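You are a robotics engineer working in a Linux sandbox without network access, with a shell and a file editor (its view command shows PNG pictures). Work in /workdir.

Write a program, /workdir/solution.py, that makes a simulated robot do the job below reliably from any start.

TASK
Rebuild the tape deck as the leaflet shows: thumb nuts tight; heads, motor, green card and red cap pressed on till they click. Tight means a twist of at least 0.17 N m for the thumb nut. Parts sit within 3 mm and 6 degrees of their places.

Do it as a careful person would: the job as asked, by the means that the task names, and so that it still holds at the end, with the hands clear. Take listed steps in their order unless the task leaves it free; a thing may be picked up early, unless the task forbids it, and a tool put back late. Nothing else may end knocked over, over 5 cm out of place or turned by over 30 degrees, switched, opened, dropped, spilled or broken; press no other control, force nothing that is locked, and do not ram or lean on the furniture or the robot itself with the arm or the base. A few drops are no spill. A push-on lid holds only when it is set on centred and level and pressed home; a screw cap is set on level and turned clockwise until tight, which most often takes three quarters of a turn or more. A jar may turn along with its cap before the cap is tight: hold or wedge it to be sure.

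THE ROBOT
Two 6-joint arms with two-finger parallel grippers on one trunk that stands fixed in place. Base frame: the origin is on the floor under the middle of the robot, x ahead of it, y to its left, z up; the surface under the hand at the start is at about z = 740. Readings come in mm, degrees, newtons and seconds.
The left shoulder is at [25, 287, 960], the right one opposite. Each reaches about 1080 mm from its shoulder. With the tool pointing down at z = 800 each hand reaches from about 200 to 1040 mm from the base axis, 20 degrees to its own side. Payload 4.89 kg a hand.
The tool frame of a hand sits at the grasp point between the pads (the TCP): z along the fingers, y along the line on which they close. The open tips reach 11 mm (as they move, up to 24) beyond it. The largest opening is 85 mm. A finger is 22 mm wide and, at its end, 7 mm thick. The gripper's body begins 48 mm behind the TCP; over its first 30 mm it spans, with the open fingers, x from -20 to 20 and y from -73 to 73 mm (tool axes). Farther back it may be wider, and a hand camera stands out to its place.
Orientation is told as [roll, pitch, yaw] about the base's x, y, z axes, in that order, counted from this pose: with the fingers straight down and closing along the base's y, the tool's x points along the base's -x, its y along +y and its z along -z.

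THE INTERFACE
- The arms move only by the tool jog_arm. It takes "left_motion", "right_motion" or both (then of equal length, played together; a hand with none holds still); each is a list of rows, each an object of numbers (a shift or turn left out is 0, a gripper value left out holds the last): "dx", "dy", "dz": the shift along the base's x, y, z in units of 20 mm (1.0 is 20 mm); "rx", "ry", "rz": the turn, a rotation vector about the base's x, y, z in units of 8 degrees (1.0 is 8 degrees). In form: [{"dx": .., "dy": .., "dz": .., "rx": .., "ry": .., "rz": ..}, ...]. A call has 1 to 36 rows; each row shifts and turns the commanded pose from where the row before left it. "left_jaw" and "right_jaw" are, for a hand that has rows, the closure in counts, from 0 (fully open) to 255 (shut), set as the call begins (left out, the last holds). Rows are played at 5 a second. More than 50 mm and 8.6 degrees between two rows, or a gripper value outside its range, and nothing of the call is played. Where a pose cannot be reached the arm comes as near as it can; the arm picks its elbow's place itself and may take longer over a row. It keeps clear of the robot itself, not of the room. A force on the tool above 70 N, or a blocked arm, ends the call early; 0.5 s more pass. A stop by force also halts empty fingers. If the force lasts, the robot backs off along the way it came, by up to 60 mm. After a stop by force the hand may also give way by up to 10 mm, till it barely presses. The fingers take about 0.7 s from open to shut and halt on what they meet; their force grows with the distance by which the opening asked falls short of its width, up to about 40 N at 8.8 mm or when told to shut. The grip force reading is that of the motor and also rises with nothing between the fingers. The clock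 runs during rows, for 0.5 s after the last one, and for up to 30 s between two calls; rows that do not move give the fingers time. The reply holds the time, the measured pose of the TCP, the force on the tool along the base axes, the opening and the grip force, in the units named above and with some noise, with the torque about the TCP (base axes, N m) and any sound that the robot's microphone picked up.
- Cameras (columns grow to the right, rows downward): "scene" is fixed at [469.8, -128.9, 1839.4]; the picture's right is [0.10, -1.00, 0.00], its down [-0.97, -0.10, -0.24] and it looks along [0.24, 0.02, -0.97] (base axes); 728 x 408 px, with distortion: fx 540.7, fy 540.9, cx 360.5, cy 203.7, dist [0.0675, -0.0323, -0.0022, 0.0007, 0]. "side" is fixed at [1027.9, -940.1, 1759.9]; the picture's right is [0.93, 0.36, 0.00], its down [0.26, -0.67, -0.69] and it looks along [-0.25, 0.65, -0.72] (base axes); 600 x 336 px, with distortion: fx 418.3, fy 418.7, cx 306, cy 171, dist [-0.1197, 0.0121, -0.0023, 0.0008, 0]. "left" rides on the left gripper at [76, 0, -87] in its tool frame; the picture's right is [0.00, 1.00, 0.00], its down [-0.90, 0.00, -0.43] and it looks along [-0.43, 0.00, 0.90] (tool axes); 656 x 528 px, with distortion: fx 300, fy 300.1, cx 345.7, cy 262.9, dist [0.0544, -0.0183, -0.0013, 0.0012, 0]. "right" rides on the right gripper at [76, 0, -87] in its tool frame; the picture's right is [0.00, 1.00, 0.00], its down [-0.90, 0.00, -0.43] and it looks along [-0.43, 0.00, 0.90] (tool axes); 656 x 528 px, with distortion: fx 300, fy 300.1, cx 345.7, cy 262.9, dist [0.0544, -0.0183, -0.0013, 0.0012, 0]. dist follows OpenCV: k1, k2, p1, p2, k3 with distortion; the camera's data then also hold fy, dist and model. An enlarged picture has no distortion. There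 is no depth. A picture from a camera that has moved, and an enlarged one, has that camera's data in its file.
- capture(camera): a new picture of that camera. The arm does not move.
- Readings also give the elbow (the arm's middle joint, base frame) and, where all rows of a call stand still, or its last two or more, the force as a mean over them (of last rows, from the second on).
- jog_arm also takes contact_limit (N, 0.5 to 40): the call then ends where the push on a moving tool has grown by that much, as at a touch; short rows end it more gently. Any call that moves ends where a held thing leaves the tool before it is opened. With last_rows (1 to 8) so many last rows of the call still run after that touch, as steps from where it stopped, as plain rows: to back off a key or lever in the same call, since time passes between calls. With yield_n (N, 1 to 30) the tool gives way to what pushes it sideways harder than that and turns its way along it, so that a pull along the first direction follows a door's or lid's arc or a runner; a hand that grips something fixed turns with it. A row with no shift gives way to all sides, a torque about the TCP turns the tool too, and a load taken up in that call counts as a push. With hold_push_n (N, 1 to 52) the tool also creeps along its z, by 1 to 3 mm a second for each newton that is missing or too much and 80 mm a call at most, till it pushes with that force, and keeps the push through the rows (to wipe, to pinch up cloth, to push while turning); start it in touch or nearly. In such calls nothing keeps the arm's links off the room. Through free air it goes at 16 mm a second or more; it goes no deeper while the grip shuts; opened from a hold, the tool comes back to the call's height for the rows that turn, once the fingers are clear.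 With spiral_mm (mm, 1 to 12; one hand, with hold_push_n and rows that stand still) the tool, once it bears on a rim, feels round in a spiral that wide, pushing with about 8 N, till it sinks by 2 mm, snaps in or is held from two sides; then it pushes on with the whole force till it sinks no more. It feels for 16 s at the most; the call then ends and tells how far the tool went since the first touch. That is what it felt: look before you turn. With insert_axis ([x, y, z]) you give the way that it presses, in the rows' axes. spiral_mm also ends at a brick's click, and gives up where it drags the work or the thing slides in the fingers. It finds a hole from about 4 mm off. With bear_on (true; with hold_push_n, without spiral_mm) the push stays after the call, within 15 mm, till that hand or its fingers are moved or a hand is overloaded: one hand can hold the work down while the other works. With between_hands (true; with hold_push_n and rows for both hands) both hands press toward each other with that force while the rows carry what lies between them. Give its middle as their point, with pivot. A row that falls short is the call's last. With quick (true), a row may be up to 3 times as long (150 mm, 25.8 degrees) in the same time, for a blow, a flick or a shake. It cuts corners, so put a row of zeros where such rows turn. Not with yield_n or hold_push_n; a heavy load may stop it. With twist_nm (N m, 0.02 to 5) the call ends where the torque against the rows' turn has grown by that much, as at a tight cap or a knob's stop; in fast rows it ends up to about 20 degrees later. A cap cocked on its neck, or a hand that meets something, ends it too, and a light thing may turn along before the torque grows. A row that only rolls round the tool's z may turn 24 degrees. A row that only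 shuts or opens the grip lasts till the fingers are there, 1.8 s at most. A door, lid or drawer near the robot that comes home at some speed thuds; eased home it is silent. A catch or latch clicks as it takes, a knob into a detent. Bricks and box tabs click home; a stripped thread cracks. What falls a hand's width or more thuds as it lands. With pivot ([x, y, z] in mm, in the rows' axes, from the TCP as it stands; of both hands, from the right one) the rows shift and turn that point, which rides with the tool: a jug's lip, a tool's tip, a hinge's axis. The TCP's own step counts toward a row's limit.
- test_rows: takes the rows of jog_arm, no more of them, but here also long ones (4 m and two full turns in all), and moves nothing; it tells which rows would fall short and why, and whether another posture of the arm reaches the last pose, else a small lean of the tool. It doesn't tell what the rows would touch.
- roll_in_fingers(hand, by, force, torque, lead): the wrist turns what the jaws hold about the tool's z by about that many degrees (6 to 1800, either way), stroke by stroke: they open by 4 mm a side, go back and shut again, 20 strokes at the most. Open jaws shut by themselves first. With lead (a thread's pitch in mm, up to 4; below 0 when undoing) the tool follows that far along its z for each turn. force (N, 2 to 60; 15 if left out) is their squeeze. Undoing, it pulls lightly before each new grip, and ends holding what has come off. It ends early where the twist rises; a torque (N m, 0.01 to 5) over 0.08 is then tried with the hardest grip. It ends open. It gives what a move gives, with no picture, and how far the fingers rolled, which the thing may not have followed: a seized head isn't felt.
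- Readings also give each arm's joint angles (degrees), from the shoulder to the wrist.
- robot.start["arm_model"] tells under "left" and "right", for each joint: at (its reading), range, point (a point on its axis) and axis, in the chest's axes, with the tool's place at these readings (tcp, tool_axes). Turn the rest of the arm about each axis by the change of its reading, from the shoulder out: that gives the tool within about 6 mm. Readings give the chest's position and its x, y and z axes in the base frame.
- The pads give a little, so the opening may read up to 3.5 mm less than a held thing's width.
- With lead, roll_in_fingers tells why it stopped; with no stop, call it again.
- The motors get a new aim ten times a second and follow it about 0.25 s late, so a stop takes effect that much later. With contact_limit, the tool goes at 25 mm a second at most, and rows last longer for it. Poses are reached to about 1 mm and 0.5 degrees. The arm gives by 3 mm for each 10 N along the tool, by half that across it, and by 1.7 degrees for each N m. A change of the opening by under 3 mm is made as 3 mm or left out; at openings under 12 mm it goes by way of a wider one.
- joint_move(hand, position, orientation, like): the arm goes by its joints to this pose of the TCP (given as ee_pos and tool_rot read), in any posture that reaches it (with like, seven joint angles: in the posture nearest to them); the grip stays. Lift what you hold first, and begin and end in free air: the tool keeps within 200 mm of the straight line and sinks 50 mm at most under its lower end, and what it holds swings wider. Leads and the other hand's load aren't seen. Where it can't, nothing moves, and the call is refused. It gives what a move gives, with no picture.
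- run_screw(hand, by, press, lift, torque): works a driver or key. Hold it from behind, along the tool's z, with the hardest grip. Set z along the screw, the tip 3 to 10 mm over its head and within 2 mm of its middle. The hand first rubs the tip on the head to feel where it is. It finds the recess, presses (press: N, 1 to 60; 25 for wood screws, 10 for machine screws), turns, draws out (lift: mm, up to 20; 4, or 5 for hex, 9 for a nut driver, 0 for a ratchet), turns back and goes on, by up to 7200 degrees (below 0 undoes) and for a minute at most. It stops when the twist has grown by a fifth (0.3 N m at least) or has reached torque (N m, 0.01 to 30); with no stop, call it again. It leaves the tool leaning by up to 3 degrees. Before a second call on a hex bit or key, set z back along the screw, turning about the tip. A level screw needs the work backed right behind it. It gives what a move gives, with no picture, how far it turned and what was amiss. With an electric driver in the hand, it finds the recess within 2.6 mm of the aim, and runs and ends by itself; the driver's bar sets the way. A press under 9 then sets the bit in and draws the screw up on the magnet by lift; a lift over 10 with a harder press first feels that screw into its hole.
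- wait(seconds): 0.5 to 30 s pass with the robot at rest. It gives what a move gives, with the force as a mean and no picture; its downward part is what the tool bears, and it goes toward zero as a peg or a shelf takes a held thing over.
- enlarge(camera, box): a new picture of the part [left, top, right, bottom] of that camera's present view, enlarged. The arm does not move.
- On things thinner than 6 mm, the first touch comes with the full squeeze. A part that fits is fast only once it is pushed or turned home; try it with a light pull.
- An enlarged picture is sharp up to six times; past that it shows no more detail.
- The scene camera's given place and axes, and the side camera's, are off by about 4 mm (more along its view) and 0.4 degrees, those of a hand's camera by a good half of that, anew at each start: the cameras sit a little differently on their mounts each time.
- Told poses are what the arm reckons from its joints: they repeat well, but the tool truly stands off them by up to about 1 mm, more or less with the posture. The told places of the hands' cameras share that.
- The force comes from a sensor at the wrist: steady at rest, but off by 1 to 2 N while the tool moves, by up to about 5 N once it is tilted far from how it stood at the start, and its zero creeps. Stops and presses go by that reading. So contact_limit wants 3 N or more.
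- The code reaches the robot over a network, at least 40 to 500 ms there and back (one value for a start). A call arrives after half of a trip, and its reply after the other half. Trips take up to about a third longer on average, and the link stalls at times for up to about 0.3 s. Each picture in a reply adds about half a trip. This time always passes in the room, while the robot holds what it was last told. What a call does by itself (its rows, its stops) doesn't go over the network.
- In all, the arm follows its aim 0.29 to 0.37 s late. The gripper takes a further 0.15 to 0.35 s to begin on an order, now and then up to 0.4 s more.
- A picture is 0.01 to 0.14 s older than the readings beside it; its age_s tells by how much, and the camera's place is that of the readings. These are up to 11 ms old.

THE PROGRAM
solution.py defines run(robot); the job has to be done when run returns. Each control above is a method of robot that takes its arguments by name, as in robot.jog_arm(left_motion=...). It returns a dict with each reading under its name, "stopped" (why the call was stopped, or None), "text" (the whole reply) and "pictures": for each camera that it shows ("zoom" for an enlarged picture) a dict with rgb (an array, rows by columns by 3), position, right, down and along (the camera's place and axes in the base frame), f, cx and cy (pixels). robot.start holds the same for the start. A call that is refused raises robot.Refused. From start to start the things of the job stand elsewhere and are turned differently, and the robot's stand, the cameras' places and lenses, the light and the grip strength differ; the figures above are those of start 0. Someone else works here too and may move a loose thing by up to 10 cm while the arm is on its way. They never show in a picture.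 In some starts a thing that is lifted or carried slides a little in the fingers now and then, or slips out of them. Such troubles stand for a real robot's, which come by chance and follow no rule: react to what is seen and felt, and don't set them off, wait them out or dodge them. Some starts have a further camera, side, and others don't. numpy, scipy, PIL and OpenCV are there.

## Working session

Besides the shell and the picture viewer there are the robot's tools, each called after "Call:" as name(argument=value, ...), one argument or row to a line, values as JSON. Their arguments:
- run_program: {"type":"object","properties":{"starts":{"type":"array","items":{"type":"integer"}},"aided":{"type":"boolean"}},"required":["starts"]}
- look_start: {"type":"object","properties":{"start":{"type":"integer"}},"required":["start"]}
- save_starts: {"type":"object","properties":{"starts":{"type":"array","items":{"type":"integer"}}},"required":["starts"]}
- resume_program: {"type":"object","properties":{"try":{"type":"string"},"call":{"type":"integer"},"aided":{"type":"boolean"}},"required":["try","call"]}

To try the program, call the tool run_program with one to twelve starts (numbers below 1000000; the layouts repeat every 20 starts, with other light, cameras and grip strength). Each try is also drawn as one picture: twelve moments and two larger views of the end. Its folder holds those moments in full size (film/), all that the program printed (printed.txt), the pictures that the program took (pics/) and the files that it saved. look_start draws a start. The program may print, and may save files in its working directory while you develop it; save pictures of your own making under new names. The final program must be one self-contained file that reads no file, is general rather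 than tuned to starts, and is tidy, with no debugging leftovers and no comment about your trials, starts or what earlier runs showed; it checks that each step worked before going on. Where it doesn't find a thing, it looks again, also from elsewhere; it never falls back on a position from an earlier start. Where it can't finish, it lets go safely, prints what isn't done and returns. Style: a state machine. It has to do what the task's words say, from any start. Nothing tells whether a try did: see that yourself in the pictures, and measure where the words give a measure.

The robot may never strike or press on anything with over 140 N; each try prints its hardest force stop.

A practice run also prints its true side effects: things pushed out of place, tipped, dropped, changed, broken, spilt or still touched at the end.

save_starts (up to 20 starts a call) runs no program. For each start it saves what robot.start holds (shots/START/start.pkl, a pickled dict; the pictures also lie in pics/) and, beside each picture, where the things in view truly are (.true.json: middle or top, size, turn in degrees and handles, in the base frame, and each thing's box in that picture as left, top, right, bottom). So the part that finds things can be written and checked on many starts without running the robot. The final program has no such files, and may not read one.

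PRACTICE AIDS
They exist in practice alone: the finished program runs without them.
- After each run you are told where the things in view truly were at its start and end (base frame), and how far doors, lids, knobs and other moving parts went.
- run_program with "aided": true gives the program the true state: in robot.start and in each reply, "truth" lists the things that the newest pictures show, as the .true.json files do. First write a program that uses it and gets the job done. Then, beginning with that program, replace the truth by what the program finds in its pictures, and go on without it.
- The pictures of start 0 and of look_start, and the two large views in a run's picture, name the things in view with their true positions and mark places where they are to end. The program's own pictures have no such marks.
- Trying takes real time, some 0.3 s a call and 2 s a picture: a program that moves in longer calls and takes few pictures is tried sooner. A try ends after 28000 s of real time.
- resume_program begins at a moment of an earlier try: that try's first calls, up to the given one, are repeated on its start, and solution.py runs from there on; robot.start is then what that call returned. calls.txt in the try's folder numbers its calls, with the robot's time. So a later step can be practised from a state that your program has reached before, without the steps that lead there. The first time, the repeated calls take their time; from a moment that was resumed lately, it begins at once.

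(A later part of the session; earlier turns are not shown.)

```bash
cd /workdir && wc -l src/*.py && cat src/10_base.py src/20_things.py
```

```text
  171 src/10_base.py
  138 src/20_things.py
  258 src/30_vision.py
  261 src/40_scene.py
  151 src/50_arm.py
  196 src/60_plan.py
  453 src/70_job.py
 1628 total
"""Rebuilds the tape deck that the leaflet shows.

The hand cameras survey the table. Every thing is located by fitting the edges of a small 3-D
model to enlarged pictures. A state machine then takes the leaflet's steps in order: it finds the
part, stands it up or hands it over by way of the table if need be, measures how it sits in the
fingers, sets it on its pin, presses or screws it home and looks whether it is in place.
Lengths are in mm, angles in degrees, poses are 4 x 4 matrices in the base frame.
"""
from contextlib import suppress
from dataclasses import dataclass, replace
from functools import cache, cached_property
from itertools import product

import cv2
import numpy as np
from scipy.spatial.transform import Rotation

HANDS = ("left", "right")
TABLE = 740.0
PLATE = 24.0
UP = np.array([0.0, 0.0, 1.0])


# ---------------------------------------------------------------- poses

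def turn(axis, degrees):
    """A pose that turns about the named axis or about a unit vector."""
    axis = np.eye(3)["xyz".index(axis)] if isinstance(axis, str) else axis
    pose = np.eye(4)
    pose[:3, :3] = cv2.Rodrigues(np.radians(degrees) * np.asarray(axis, float))[0]
    return pose


def spin(vector):
    """A pose that turns by a rotation vector."""
    return turn(vector, 1.0)


def shift(*offset):
    pose = np.eye(4)
    pose[:3, 3] = offset
    return pose


def placed(pose, position):
    """The same orientation at another position."""
    pose = pose.copy()
    pose[:3, 3] = position
    return pose


def raised(pose, height):
    return shift(0, 0, height) @ pose


def inverse(pose):
    back = np.eye(4)
    back[:3, :3] = pose[:3, :3].T
    back[:3, 3] = -pose[:3, 3] @ pose[:3, :3]
    return back


def apply(pose, points):
    return np.asarray(points, float) @ pose[:3, :3].T + pose[:3, 3]


def rotation_between(start, end):
    """The rotation vector, in base axes, that turns one pose's axes into the other's."""
    return Rotation.from_matrix(end[:3, :3] @ start[:3, :3].T).as_rotvec(degrees=True)


def distance(a, b):
    """The level distance between two positions."""
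    return float(np.hypot(a[0] - b[0], a[1] - b[1]))


def wrap(degrees):
    return (degrees + 180.0) % 360.0 - 180.0


def heading(vector):
    return float(np.degrees(np.arctan2(vector[1], vector[0])))


def lean_of(axis):
    """The rotation vector that tips the vertical over into the given unit vector."""
    side = np.hypot(axis[0], axis[1])
    angle = np.degrees(np.arctan2(side, axis[2]))
    return np.array([-axis[1], axis[0], 0.0]) * angle / max(side, 1e-9)


FINGERS_DOWN = turn("y", 180)


def tool_pose(position, yaw, lean=0.0):
    """Fingers down, turned by yaw, their tips swung away from the camera's side by lean."""
    return placed(turn("z", yaw) @ turn("y", -lean) @ FINGERS_DOWN, position)


# ---------------------------------------------------------------- shapes

class Shape:
    """Upright cylinders (x, y, r, z0, z1) and boxes (x0, x1, y0, y1, z0, z1), with rings
    (x, y, r, z) and flat frames (given as boxes) drawn on them."""

    def __init__(self, cylinders=(), boxes=(), rings=(), frames=(), step=1.0):
        self.cylinders = np.array(cylinders, float).reshape(-1, 5)
        self.boxes = np.array(boxes, float).reshape(-1, 3, 2)
        self.step = step
        rims = [[self._circle(x, y, r, z) for z in ends] for x, y, r, *ends in cylinders]
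        corners = [np.array(np.meshgrid(*box)).reshape(3, -1).T for box in self.boxes]
        self.solids = [np.vstack([rim[0] for rim in pair]) for pair in rims] + corners
        self.outline = np.vstack(self.solids)
        self.middle = (self.outline.min(0) + self.outline.max(0)) / 2
        self.radius = float(np.linalg.norm(self.outline - self.middle, axis=1).max())
        edges = [rim for pair in rims for rim in pair] + [self._circle(*ring) for ring in rings]
        for box in (*boxes, *frames):
            edges += self._box_edges(np.reshape(box, (3, 2)))
        self._points, self._tangents = (np.vstack(part) for part in zip(*edges))

    def _circle(self, x, y, r, z):
        angle = np.linspace(0, 2 * np.pi, max(16, int(2 * np.pi * r / self.step)), endpoint=False)
        cos, sin = np.cos(angle), np.sin(angle)
        return np.c_[x + r * cos, y + r * sin, z + 0 * cos], np.c_[-sin, cos, 0 * cos]

    def _line(self, start, end):
        run = np.subtract(end, start)
        length = np.linalg.norm(run)
        count = int(length / self.step)
        share = (np.arange(count)[:, None] + 1) / (count + 1)
        return start + share * run, np.tile(run / length, (count, 1))

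    def _box_edges(self, box):
        corners = np.unique(np.array(np.meshgrid(*box)).reshape(3, -1).T, axis=0)
        return [self._line(a, b) for i, a in enumerate(corners) for b in corners[:i]
                if np.count_nonzero(a != b) == 1]

    def edges(self, eye):
        """Points and tangents of the edges that are in sight from the eye."""
        edges = [(self._points, self._tangents)]
        for x, y, r, z0, z1 in self.cylinders:
            away = np.hypot(eye[0] - x, eye[1] - y)
            if away > r and z1 - z0 > 2 * self.step:
                towards = np.arctan2(eye[1] - y, eye[0] - x)
                for angle in towards + np.array([-1, 1]) * np.arccos(r / away):
                    side = x + r * np.cos(angle), y + r * np.sin(angle)
                    edges.append(self._line(np.array([*side, z0]), np.array([*side, z1])))
        points, tangents = (np.vstack(part) for part in zip(*edges))
        seen = ~self.hides(points, eye)
        return points[seen], tangents[seen]

    def hides(self, points, eye, grow=-0.12):
        """Which of the points lie behind one of the solids, seen from the eye."""
        start, ray = points[:, None], (eye - points + 1e-9)[:, None]
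        low = (self.boxes[..., 0] - grow - start) / ray
        high = (self.boxes[..., 1] + grow - start) / ray
        enter, leave = np.minimum(low, high).max(2), np.maximum(low, high).min(2)
        hidden = (np.maximum(enter, 0) < leave).any(1)
        x, y, r, z0, z1 = self.cylinders.T
        dx, dy = start[..., 0] - x, start[..., 1] - y
        a, b = ray[..., 0] ** 2 + ray[..., 1] ** 2, dx * ray[..., 0] + dy * ray[..., 1]
        root = np.sqrt(np.maximum(b * b - a * (dx * dx + dy * dy - (r + grow) ** 2), 0))
        low, high = ((z - start[..., 2]) / ray[..., 2] for z in (z0 - grow, z1 + grow))
        enter = np.maximum((-b - root) / a, np.minimum(low, high))
        leave = np.minimum((-b + root) / a, np.maximum(low, high))
        return hidden | (np.maximum(enter, 0) < leave).any(1)


def block(half_x, half_y, z0, z1, x=0.0, y=0.0):
    return x - half_x, x + half_x, y - half_y, y + half_y, z0, z1


# ---------------------------------------------------------------- the deck and its parts

def drum(hub, height):
    return Shape([(0, 0, 30.8, 0, 14), (0, 0, hub, 14, height)],
                 rings=[(0, 0, 3.3, height), (0, 0, 3.3, 0)], step=1.5)


def gear(radius, hub, height):
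    return Shape([(0, 0, radius - 1.4, 0, 5), (0, 0, hub, 5, height)], step=0.8,
                 rings=[(0, 0, 2.83, height), (0, 0, 2.83, 0), (0, 0, radius, 0), (0, 0, radius, 5)])


def roller(radius, height, *rings):
    return Shape([(0, 0, radius, 0, height)],
                 rings=[(0, 0, r, z) for r in rings for z in (0, height)], step=0.6)


def head(half_width, window):
    faces = [block(window, 0, 11.2, 21.7, y=y) for y in (-8.1, 8.1)]
    return Shape(boxes=[block(half_width - 0.15, 7.85, 0, 24.7)], step=0.8,
                 frames=[block(half_width - 0.15, 7.85, 9.4, 9.4), block(4, 2.2, 0, 0), *faces])


def pin(x, y, radius, top, collar):
    return [(x, y, 5.4, 0, collar), (x, y, radius, collar, top - 1)]


# The deck's frame lies in the middle of its plate, x to the right and y towards the two posts.
DECK = Shape(
    cylinders=[*pin(-84, 18, 2, 27.3, 5), *pin(24, 18, 2, 27.3, 5), *pin(66, 20, 2.5, 32.4, 3.5),
               *pin(66, 8.5, 1.8, 23.7, 2), *pin(104, -17.3, 2.5, 19.5, 1.6),
               *pin(98, -58, 2.5, 20.5, 1.6), *pin(-66, -56, 2.5, 24.5, 1.6),
               *pin(-21, -56, 2.5, 19.5, 1.6), *pin(24, -56, 2.5, 24.5, 1.6),
               (-30, 36, 21.2, 0, 5.1), (-30, 36, 2.95, 5.1, 51),
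               (110, 22, 13.4, 0, 1.1), (110, 22, 2.9, 1.1, 7.5),
               (-119, 82, 6, 0, 34.8), (-119, 82, 2.95, 34.8, 53),
               (119, 82, 6, 0, 34.8), (119, 82, 2.95, 34.8, 53)],
    boxes=[block(134.4, 94.4, -8, -0.6),
           block(12.4, 9.4, 0, 1.1, 34, 54), block(3.5, 1.4, 1.1, 8.2, 34, 54),
           block(8.4, 9.4, 0, 1.1, -116, -4), block(3.5, 1.4, 1.1, 8.2, -116, -4),
           block(21.4, 7.4, 0, 1.1, -98, 50), block(15, 1.1, 1.1, 6.8, -98, 50)],
    step=2.0)

# The leaflet's frame lies on the table under its lower edge; the sheet leans back along x.
LEAFLET = Shape(boxes=[(x, x + 6, -213, 213, 0, 17 + 1.74 * x) for x in range(0, 144, 6)]
                + [(144, 300, -213, 213, 0, 268)],
                step=50.0)

STANDING, FALLEN, ON_ITS_SIDE = np.eye(4), turn("x", 90), turn("y", 90)


@dataclass(eq=False)
class Kind:
    """A kind of part. Its frame lies in the middle of its foot, with z up as it is mounted."""
    name: str
    shape: Shape
    colour: tuple = ()      # its tint against the table (see View.tints), and the share of it so tinted
    widths: tuple = ()      # between the pads: one if it is round, else along x and along y
    hold: float = 0.0       # the height of the fingertips when it is held from above
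    rests: tuple = ()       # the ways it may lie, other than upright
    off_centre: float = 0.0  # how far from its middle it is held, towards the camera's side

    @property
    def waist(self):
        return self.shape.middle[2]

    @property
    def round(self):
        return len(self.widths) == 1

    def resting(self, rest, spot, yaw, floor=TABLE):
        """Its pose when it lies so, with its middle over the spot."""
        pose = turn("z", yaw) @ rest
        middle, lowest = apply(pose, self.shape.middle), apply(pose, self.shape.outline)[:, 2].min()
        return placed(pose, (spot[0] - middle[0], spot[1] - middle[1], floor - lowest))


DULL_DRUM = Kind("dull drum half", drum(11.7, 24), (0.29, 0.14, -0.05, 0.55), (23.4,), 15.5)
SHINY_DRUM = Kind("shiny drum half", drum(19, 23), (-0.41, -0.25, -0.17, 0.25), (38,), 15.2)
NUT = Kind("thumb nut", Shape([(0, 0, 6, 0, 5), (0, 0, 12.3, 5, 14)], rings=[(0, 0, 3.35, 14)]),
           (0.45, -0.25, 0.3, 0.6), (25,), 3, (FALLEN,))
PINCH_ROLLER = Kind("pinch roller", roller(8.5, 21.9, 2.9, 5), (0.24, 0.12, -0.65, 0.3), (17,), 6, (FALLEN,))
GUIDE_ROLLER = Kind("guide roller", roller(6.5, 20.7, 2.33), (0.27, 0.03, 0.2, 0.5), (13,), 6, (FALLEN,))
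AUDIO_HEAD = Kind("audio head", head(11, 6.5), (0.48, 0.56, -0.55, 0.4), (22, 16), 10, (FALLEN, ON_ITS_SIDE))
ERASE_HEAD = Kind("erase head", head(7, 4.3), (0.85, -0.6, -0.2, 0.5), (14, 16), 10, (FALLEN, ON_ITS_SIDE))
CAP = Kind("red cap", roller(6.45, 10.2), (1.2, 0.06, -0.7, 0.5), (13,), 2, (FALLEN,))
CARD = Kind("green card", Shape(
    boxes=[block(19.8, 5.9, 0, 8.1), block(19, 0.8, 8.1, 29.3), block(9.8, 4, 13.5, 26.4),
           block(2.5, 2, 16, 24.9, -14.5), block(2.5, 2, 16, 24.9, 14.5)]),
    (-0.36, -0.24, -0.28, 0.13), (40, 8), 17, (turn("x", 95),))
MOTOR = Kind("motor", Shape([(0, 0, 12.1, 0, 26), (0, 0, 4.5, 29.2, 32.7)],
                            rings=[(0, 0, 3.2, 0), (0, 0, 12.1, 8.8)]),
             (0.28, 0.08, 0.06, 0.5), (24.2,), 10, (FALLEN,))
BLACK_REEL = Kind("black reel table", gear(25, 8, 21), (0.26, 0.22, -0.75, 0.7), (17,), 7)
WHITE_REEL = Kind("white reel table", gear(25, 8, 21), (0.29, 0.14, 0.47, 0.7), (17,), 7)
IDLER = Kind("idler gear", gear(20, 6.9, 16), (0.52, -0.9, 0.1, 0.6), (14,), 6.5)
SMALL_GEAR = Kind("small gear", gear(14, 6.4, 16), (-0.12, 0.78, -0.49, 0.6), (13,), 6.5)
CAM_GEAR = Kind("large cam gear", gear(27, 7.9, 17), (0.25, 0.19, 0.0, 0.7), (16,), 6.5)
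BAR = Kind("bridge bar", Shape(boxes=[block(129.7, 9, 0, 9)], step=2.0,
                               rings=[(x, 0, r, 9) for x in (-119, 119) for r in (3.4, 4.2)]),
           (0.26, 0.2, -0.42, 0.5), (260, 18), 1.5, off_centre=25)


@dataclass(eq=False)
class Step:
    """One part of the leaflet, and where on the deck it belongs."""
    kind: Kind
    place: tuple            # of its foot
    pin_top: float
    fastening: str = ""

    @property
    def length(self):
        """How far the part goes onto its pin."""
        return self.pin_top - self.place[2]

    @property
    def hover(self):
        """How far above its place the part is held for a look at both."""
        return 72 - self.place[2]


STEPS = (
    Step(DULL_DRUM, (-30, 36, 6.1), 52), Step(SHINY_DRUM, (-30, 36, 20), 52),
    Step(NUT, (-30, 36, 42.8), 52, "screw"),
    Step(PINCH_ROLLER, (66, 20, 3.6), 32.4),
    Step(GUIDE_ROLLER, (-84, 18, 4.8), 27.3), Step(GUIDE_ROLLER, (24, 18, 4.8), 27.3),
    Step(AUDIO_HEAD, (34, 54, 1.3), 8.2, "press"), Step(ERASE_HEAD, (-116, -4, 1.3), 8.2, "press"),
    Step(CAP, (66, 20, 26), 32.4, "press"),
    Step(CARD, (-98, 50, 1.3), 6.8, "press"), Step(MOTOR, (110, 22, 1.5), 7.5, "press"),
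    Step(BLACK_REEL, (24, -56, 1.9), 24.5), Step(IDLER, (-21, -56, 1.9), 19.5),
    Step(WHITE_REEL, (-66, -56, 1.9), 24.5),
    Step(SMALL_GEAR, (104, -17.3, 1.9), 19.5), Step(CAM_GEAR, (98, -58, 1.9), 20.5),
    Step(BAR, (0, 82, 35.4), 54),
    Step(NUT, (-119, 82, 44.4), 54, "screw"), Step(NUT, (119, 82, 44.4), 54, "screw"),
)
KINDS = tuple(dict.fromkeys(step.kind for step in STEPS))
```

```bash
cd /workdir && cat src/70_job.py
```

```text
# ---------------------------------------------------------------- the job

SURVEY = ((500, 330, 0), (780, 330, 0), (790, 420, 20), (690, 40, 0), (500, 40, 0))
SURVEY_HEIGHT = 1080
SURVEY_BOXES = ((0, 0, 370, 298), (286, 0, 656, 298))
SETBACKS = 10           # allowed for one step
TIGHT = 0.17            # N m
PITCH = 1.0             # of the nuts' thread


def around(point, reach):
    return point + reach * np.array([[1, 1, 0], [1, -1, 0], [-1, 1, 0], [-1, -1, 0]])


class Job:
    """The state machine. Each state is a method that returns the next one; trouble in any state
    leads to recover."""

    def __init__(self, robot):
        self.link = Link(robot)
        self.arms = [Arm(self.link, name) for name in HANDS]
        self.scene = None
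        self.todo = list(STEPS)
        self.plan = None
        self.held = None        # the held part's pose in the tool's frame
        self.seat = None        # the tool's pose when it set the part on its pin
        self.tight = False      # whether the nut on that pin has stood the twist
        self.leads = []         # (spot, reach) pairs where a missing part may be
        self.moves = 0          # of this step's part from one spot of the table to another
        self.setbacks = []

    def run(self):
        state = self.survey
        while state:
            trace("state", self, state)
            try:
                state = state()
            except Trouble as trouble:
                trace("trouble", self, trouble)
                self.setbacks.append(str(trouble))
                state = self.recover if len(self.setbacks) < SETBACKS else self.give_up

    @property
    def step(self):
        return self.todo[0]

    @property
    def arm(self):
        return self.plan.arm

    # ------------------------------------------------------------ getting about and looking

    def space(self):
        return Space(self.scene.fixtures() + placements(self.scene.loose) if self.scene else [])

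    def travel(self, arm, goal, opening=None):
        """Takes the tool to the goal by a free way, with the other arm out of the way."""
        space = self.space()
        for other in self.arms:
            if other is not arm and distance(other.pose[:3, 3], other.parking[:3, 3]) > 20:
                other.follow(space.route(other, other.parking, other.opening))
        load = np.zeros((0, 3)) if self.held is None else apply(self.held, self.step.kind.shape.outline)
        way = space.route(arm, goal, max(arm.opening, opening or 0), load)
        arm.follow(way, **(arm.jaws(opening) if opening else {}))

    def look_down(self, spot, reach, arms, twist=0):
        """A view of the table within reach of the spot, from as steeply above as a hand gets."""
        spot, space, options = np.array([*spot[:2], TABLE]), self.space(), []
        for arm, lean, aside in product(arms, (0, -15, 15, -30, 30, 45), (0, 40, -40, 140, -140)):
            pose = tool_pose(spot, heading(spot - arm.base) + twist + aside, lean) @ shift(0, 0, -100 - reach)
            room = space.room(arm, pose, OPEN)
            if room and room[2] > 20:
                options.append((abs(lean) + max(lean, 0) + abs(aside) / 10
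                                + distance(arm.pose[:3, 3], spot) / 50, arm, pose))
        if not options:
            raise Trouble("no camera gets over the spot")
        _, arm, pose = min(options, key=lambda option: option[0])
        self.travel(arm, pose, OPEN if self.held is None else None)
        return arm.look_at(around(spot, reach))

    def calibrate(self, arm):
        middle, space, views = self.scene.deck[:3, 3], self.space(), []
        for twist, height in ((0, 150), (90, 260), (150, 150), (-90, 260), (-150, 150)):
            pose = tool_pose(middle + height * UP, heading(middle - arm.base) + 10 * arm.side + twist)
            nearer = (arm.base - middle) * (1, 1, 0) / distance(arm.base, middle)
            for back in range(0, 160, 20):
                room = space.room(arm, shift(*back * nearer) @ pose, OPEN)
                if room and room[2] > 20 and room[0].stretch < 800:
                    self.travel(arm, shift(*back * nearer) @ pose)
                    views.append(arm.look_at(apply(self.scene.deck, DECK.outline)))
                    break
        arm.mount, self.scene.deck = calibrate(views, arm.mount, self.scene.deck)
        trace("calibrated", self, arm, views)

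    def plan_for(self, thing):
        """Plans the thing's next move; tells whether there is one."""
        plan = Planner(self.scene, self.arms, thing, self.step).plan()
        if not plan and len(self.setbacks) > 1:
            self.scene.loose = [other for other in self.scene.loose if other.kind in KINDS]
            plan = Planner(self.scene, self.arms, thing, self.step).plan()
        self.plan = plan or self.plan
        return plan is not None

    # ------------------------------------------------------------ the part in the hand

    def gripping(self):
        return -3.5 < self.arm.opening - self.plan.width < 2

    def measure_held(self, view, lifted=True):
        """Finds how the part sits between the pads. While it rests on the table its height is
        known; once it is lifted, it either stays as it was or has slid down or tipped."""
        shape, pose = self.step.kind.shape, view.tool @ self.held
        axes = placed(turn("z", heading(view.tool[:3, 1]) - 90), apply(pose, shape.middle))

        def tried(level, down, tip, spread):
            found = fit([view], shape, twisted(axes, (level, 0, -down, 0, tip, 0)) @ pose, spread, axes)
            moved, turned = apply(found, shape.middle) - axes[:3, 3], rotation_between(pose, found)
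            doubt = np.linalg.norm(moved) / 100 + np.linalg.norm(turned) / 200 + (moved[2] > 0.5)
            return support([view], shape, found) - doubt, found

        if lifted:
            score, same = tried(0, 0, 0, (0.1, 0.3, 0.03, 0.03, 0.03, 0.1))
            guesses = [(score + 0.06, same)] + [tried(0, down, tip, (0.1, 0.3, 3, 0.03, 2, 0.1))
                                                for down in (0, 3, 6, 9) for tip in range(-24, 25, 8)]
        else:
            guesses = [tried(level, 0, 0, (3, 1, 0.05, 0.1, 0.1, 0.5)) for level in range(-12, 13, 3)]
        before = self.held
        self.held = inverse(view.tool) @ max(guesses, key=lambda guess: guess[0])[1]
        trace("held", self, view, before, np.round([guesses[0][0], max(guess[0] for guess in guesses[1:])], 2))

    def look_at_held(self, lifted=True):
        shape = self.step.kind.shape
        middle = apply(self.arm.pose @ self.held, shape.middle)
        self.measure_held(self.arm.look_at(around(middle, shape.radius + 5)), lifted)

    def seated(self):
        """The tool's pose that puts the held part at its place."""
        step, tool = self.step, self.plan.put
        tool = spin(-lean_of((tool @ self.held)[:3, 2])) @ tool
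        if not step.kind.round:
            skew = heading(self.scene.deck[:3, 0]) - heading((tool @ self.held)[:3, 0])
            tool = turn("z", wrap(2 * skew) / 2) @ tool
        return shift(*(apply(self.scene.deck, step.place) - (tool @ self.held)[:3, 3])) @ tool

    def gap(self):
        """How far the held part is above its place."""
        return (self.arm.pose @ self.held)[2, 3] - apply(self.scene.deck, self.step.place)[2]

    def let_go(self, height):
        """Opens the fingers a little and takes the tool straight up to this height."""
        arm = self.arm
        if arm.reading("grip_force") > 5:
            arm.set_fingers(arm.opening + 8)
        self.held = None
        arm.move(raised(arm.pose, max(0, height - arm.pose[2, 3])), 20)

    def take_back(self):
        """Makes the plan end where it began, on the table."""
        self.plan = replace(self.plan, put=self.plan.pick, mounts=False)
        return self.set_aside

    def rise_in(self, view):
        """How far above its place the view shows the step's part; None if it is not on its pin."""
        step, scene = self.step, self.scene
        before = scene.deck
        scene.refit_deck(view, [(step.kind.shape, scene.deck @ shift(*step.place))])
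        trace("deck", self, view, before)
        return scene.rise(view, step)

    # ------------------------------------------------------------ states: finding

    def survey(self):
        """Looks over the whole table with both hands."""
        views = {arm: [] for arm in self.arms}
        for arm, (x, y, lean) in product(self.arms, SURVEY):
            self.travel(arm, tool_pose((x, y * arm.side, SURVEY_HEIGHT), 0, lean), OPEN)
            views[arm] += [arm.enlarge(box) for box in SURVEY_BOXES]
        every = [view for arm in self.arms for view in views[arm]]
        if self.scene:
            self.scene.deck = self.scene.find_deck(every)
        else:
            self.scene = Scene(every)
            for arm in reversed(self.arms):
                self.calibrate(arm)
                for view in views[arm]:
                    view.mount_on(arm.mount)
        self.scene.loose = []
        self.scene.notice(every)
        self.leads = [(thing.middle, 50) for thing in self.scene.loose if thing.likeness < 0.6]
        trace("scene", self, every)
        return self.choose

    def choose(self):
        """Picks the part for the next step and plans its move."""
        if not self.todo:
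            return self.finish
        place = apply(self.scene.deck, self.step.place)
        things = [thing for thing in self.scene.loose if thing.kind is self.step.kind]
        for thing in sorted(things, key=lambda thing: distance(thing.middle, place) - 1000 * thing.likeness):
            if self.plan_for(thing):
                return self.approach
        return self.search

    def search(self):
        """Follows the next lead to a missing part; when there is none, surveys anew."""
        if not self.leads:
            raise Trouble(f"there is no {self.step.kind.name} that a hand can take")
        spot, reach = self.leads.pop()
        view = self.look_down(spot, reach + 30, self.arms)
        self.scene.notice([view], spot, reach)
        trace("scene", self, [view])
        return self.choose

    def approach(self):
        """Goes over the part and makes sure of it from close by."""
        thing, arm = self.plan.thing, self.arm
        self.travel(arm, raised(self.plan.pick, HOVER), OPEN)
        view = arm.look_at(around(thing.middle, thing.kind.shape.radius + 35))
        self.scene.loose.remove(thing)
        self.scene.notice([view], thing.middle, 30)
        trace("scene", self, [view])
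        for found in self.scene.loose:
            if found.kind is thing.kind and distance(found.middle, thing.middle) < 30:
                return self.pick if self.plan_for(found) else self.choose
        self.leads.append((thing.middle, 130))
        return self.search

    def find_deck(self):
        """Looks for the deck all round where it stood."""
        views = [self.look_down(self.scene.deck[:3, 3], 200, [self.arm], twist) for twist in (0, 100, -100)]
        self.scene.deck = self.scene.find_deck(views)
        trace("found deck", self, self.scene.deck[:3, 3])
        return self.aim

    # ------------------------------------------------------------ states: handling

    def pick(self):
        plan, arm = self.plan, self.arm
        trace("plan", self)
        self.travel(arm, raised(plan.pick, HOVER), plan.opening)
        self.scene.loose.remove(plan.thing)
        self.leads.append((plan.thing.middle, 130))
        arm.move(raised(plan.pick, 36))
        arm.move(plan.pick, 5, contact_limit=6)
        arm.jog([{}], **arm.jaws(0))
        trace("read", self, "gripped")
        if not self.gripping():
            raise Trouble(f"the fingers missed the {plan.thing.kind.name}")
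        self.leads.pop()
        self.held = inverse(arm.pose) @ plan.thing.pose
        self.look_at_held(lifted=False)
        arm.move(raised(plan.pick, HOVER), 20)
        trace("read", self, "lifted")
        return self.aim if plan.mounts else self.set_aside

    def set_aside(self):
        """Sets the part down on the table, to take it again in a better way."""
        plan, arm = self.plan, self.arm
        goal = plan.put @ inverse(plan.pick) @ plan.thing.pose
        self.travel(arm, raised(plan.put, HOVER))
        self.look_at_held()
        put = goal @ inverse(self.held)
        arm.move(raised(put, 15), 20)
        arm.play(arm.line(arm.pose, raised(put, -7), 4), contact_limit=4)
        trace("read", self, "put")
        self.scene.loose.append(Thing(self.step.kind, goal, 1.0))
        self.let_go(put[2, 3] + HOVER)
        self.moves += 1
        if self.moves > 3:
            raise Trouble(f"the {self.step.kind.name} does not come to lie well")
        return self.choose

    def aim(self):
        """Holds the part over its place and measures both in one picture."""
        arm, step = self.arm, self.step
        self.travel(arm, raised(self.seated(), step.hover))
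        part = step.kind.shape, arm.pose @ self.held
        view = arm.look_at(np.vstack([around(apply(self.scene.deck, step.place), 45), apply(part[1], part[0].outline)]))
        if not self.gripping():
            raise Trouble(f"the {step.kind.name} slipped")
        self.measure_held(view)
        before = self.scene.deck
        found = self.scene.refit_deck(view, [part])
        trace("deck", self, view, before)
        if not found:
            self.setbacks.append("the chassis has moved")
            return self.find_deck if len(self.setbacks) < SETBACKS else self.give_up
        return self.lower if self.held[2, 2] < -np.cos(np.radians(4)) else self.take_back()

    def lower(self):
        """Sets the part on its pin; if it bears on the pin's end, feels round for the hole."""
        arm, step, seat = self.arm, self.step, self.seated()
        entry = raised(seat, step.length + 5)
        arm.move(entry, 20)
        arm.settle(entry)
        trace("seat", self, seat, "entry")
        self.link.clicked = self.tight = False
        arm.play(arm.line(arm.pose, raised(seat, -3.5), 4), contact_limit=8)
        trace("seat", self, seat, "lowered")

        def above(height):
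            return self.gripping() and not self.link.clicked and self.gap() > height

        if above(step.length - 1.5 if step.fastening else 2):
            arm.jog([{}] * 8, hold_push_n=22 if step.fastening == "press" else 12)
            trace("seat", self, seat, "eased")
        for _ in range(2):
            if above(step.length - 1.5):
                arm.jog([{}, {}], hold_push_n=12, spiral_mm=3)
                trace("seat", self, seat, "spiral")
        for force in (22, 32, 40) if step.fastening == "press" else ():
            if above(-np.inf):
                arm.jog([{}] * 8, hold_push_n=force)
                trace("seat", self, seat, "pushed")
        if not self.link.clicked:
            if not above(-2.7):
                raise Trouble(f"the {step.kind.name} has missed its pin")
            if above(step.length - 0.7 if step.fastening else 3):
                raise Trouble(f"the {step.kind.name} does not go on")
        self.seat = arm.pose
        return self.screw if step.fastening == "screw" else self.release

    def screw(self):
        """Runs the nut down till the twist rises, and nips it up."""
        arm, seat = self.arm, self.seated()
        twists = [1.45 * TIGHT, 1.45 * TIGHT, 1.2 * TIGHT, 1.2 * TIGHT]
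        while twists and self.gap() > -4:
            reply = self.link.call("roll_in_fingers", hand=arm.name, by=1800, torque=1.15 * TIGHT, lead=PITCH)
            trace("seat", self, seat, "rolled")
            if reply["stopped"]:
                self.tight |= "torque asked" in reply["stopped"]
                arm.jog([{"rz": 1.0}] * 3 + [{}])
                arm.jog([{}], **arm.jaws(0))
                stopped = arm.jog([{"rz": -0.25}] * 12, twist_nm=twists.pop(0))["stopped"]
                trace("seat", self, seat, "nipped")
                if stopped:
                    self.tight = True
                    break
        self.seat = arm.pose
        return self.release

    def release(self):
        trace("prerelease", self)
        self.let_go(self.seat[2, 3] + self.step.hover)
        return self.check

    def check(self):
        """Looks whether the part sits at its place, in doubt also from another side."""
        step, arm = self.step, self.arm
        middle = apply(self.scene.deck @ shift(*step.place), step.kind.shape.middle)
        reach = max(45, step.kind.shape.radius + 5)
        rise = self.rise_in(arm.look_at(around(middle, reach)))
        if not self.link.clicked and (rise is None or rise > 2.5):
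            trace("DOUBT", self, rise)
            rise = self.rise_in(self.look_down(middle, reach + 15, [arm], 90))
        if step.fastening == "press" and not self.link.clicked:
            return self.retake if rise is None else self.push
        if step.fastening == "press" or (rise is not None and rise <= 2.5 and (self.tight or not step.fastening)):
            return self.next_step
        return self.retake

    def push(self):
        """Presses a part home with the shut fingertips on its top."""
        arm, step = self.arm, self.step
        top = apply(self.scene.deck, step.place) + UP * (step.kind.shape.outline[:, 2].max() + fingertip(0))
        top = placed(self.seat, top)
        self.travel(arm, raised(top, step.hover))
        arm.move(raised(top, 14), 20, **arm.jaws(0))
        arm.play(arm.line(arm.pose, raised(top, -2), 4), contact_limit=6)
        for force in (30, 52):
            if not self.link.clicked:
                arm.jog([{}] * 10, hold_push_n=force)
                trace("seat", self, top, "pushed top")
        arm.move(raised(top, step.hover), 20)
        arm.set_fingers(OPEN)
        rise = self.rise_in(arm.look_at(around(top[:3, 3] - UP * 35, 45)))
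        if not self.link.clicked and (rise is None or rise > 1.5):
            raise Trouble(f"the {step.kind.name} does not click")
        return self.next_step

    def retake(self):
        """Takes a part that does not sit right up again from where it was let go."""
        arm, step, seat = self.arm, self.step, self.seat
        self.setbacks.append(f"the {step.kind.name} does not sit right")
        if len(self.setbacks) >= SETBACKS:
            return self.give_up
        self.travel(arm, raised(seat, step.hover), self.plan.width + 8)
        self.seat = None
        self.leads.append((seat[:3, 3], 130))
        arm.move(raised(seat, 20))
        arm.play(arm.line(arm.pose, seat, 5), contact_limit=6)
        arm.jog([{}], **arm.jaws(0))
        if step.fastening == "screw" and self.gripping():
            for _ in range(3):
                reply = self.link.call("roll_in_fingers", hand=arm.name, by=-1800, torque=0.5, lead=-PITCH)
                trace("seat", self, seat, "undone")
                if self.gripping():
                    break
        if not self.gripping():
            raise Trouble(f"the fingers missed the {step.kind.name}")
        self.leads.pop()
        self.held = inverse(self.plan.pick) @ self.plan.thing.pose
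        self.look_at_held(lifted=False)
        arm.move(raised(arm.pose, step.hover), 20)
        return self.aim

    def next_step(self):
        self.scene.mounted.append(self.todo.pop(0))
        self.seat, self.moves, self.setbacks = None, 0, []
        return self.choose

    # ------------------------------------------------------------ states: ending and mending

    def recover(self):
        """Gets the hands clear, and takes the job up again from what is known."""
        if self.seat is not None:
            return self.release
        if self.held is not None and not self.gripping():
            self.held = None
            self.leads.append((self.arm.pose[:3, 3], 130))
        for arm in self.arms:
            rise = TABLE + 150 - arm.pose[2, 3]
            if self.held is None and arm.reading("grip_force") > 5:
                arm.set_fingers(arm.opening + 8)
            if rise > 0:
                arm.move(raised(arm.pose, rise), 20)
        if self.held is None:
            return self.search if self.leads else self.survey
        if self.plan.mounts:
            return self.aim if len(self.setbacks) % 3 else self.take_back()
        return self.set_aside

    def finish(self):
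        for arm in self.arms:
            self.travel(arm, arm.parking, OPEN)
        print("The tape deck is rebuilt.")

    def give_up(self):
        """Sets down what is held, and tells what is not done."""
        with suppress(Trouble):
            if self.held is not None and self.seat is None and self.gripping():
                self.arm.move(raised(self.arm.pose, max(5, TABLE + 150 - self.arm.pose[2, 3])), 20)
                self.take_back()()
        with suppress(Trouble):
            if self.plan:
                self.let_go(TABLE + 150)
        print(f"Stopped, because {self.setbacks[-1]}.")
        print("Not mounted:", ", ".join(step.kind.name for step in self.todo))


def run(robot):
    Job(robot).run()
```

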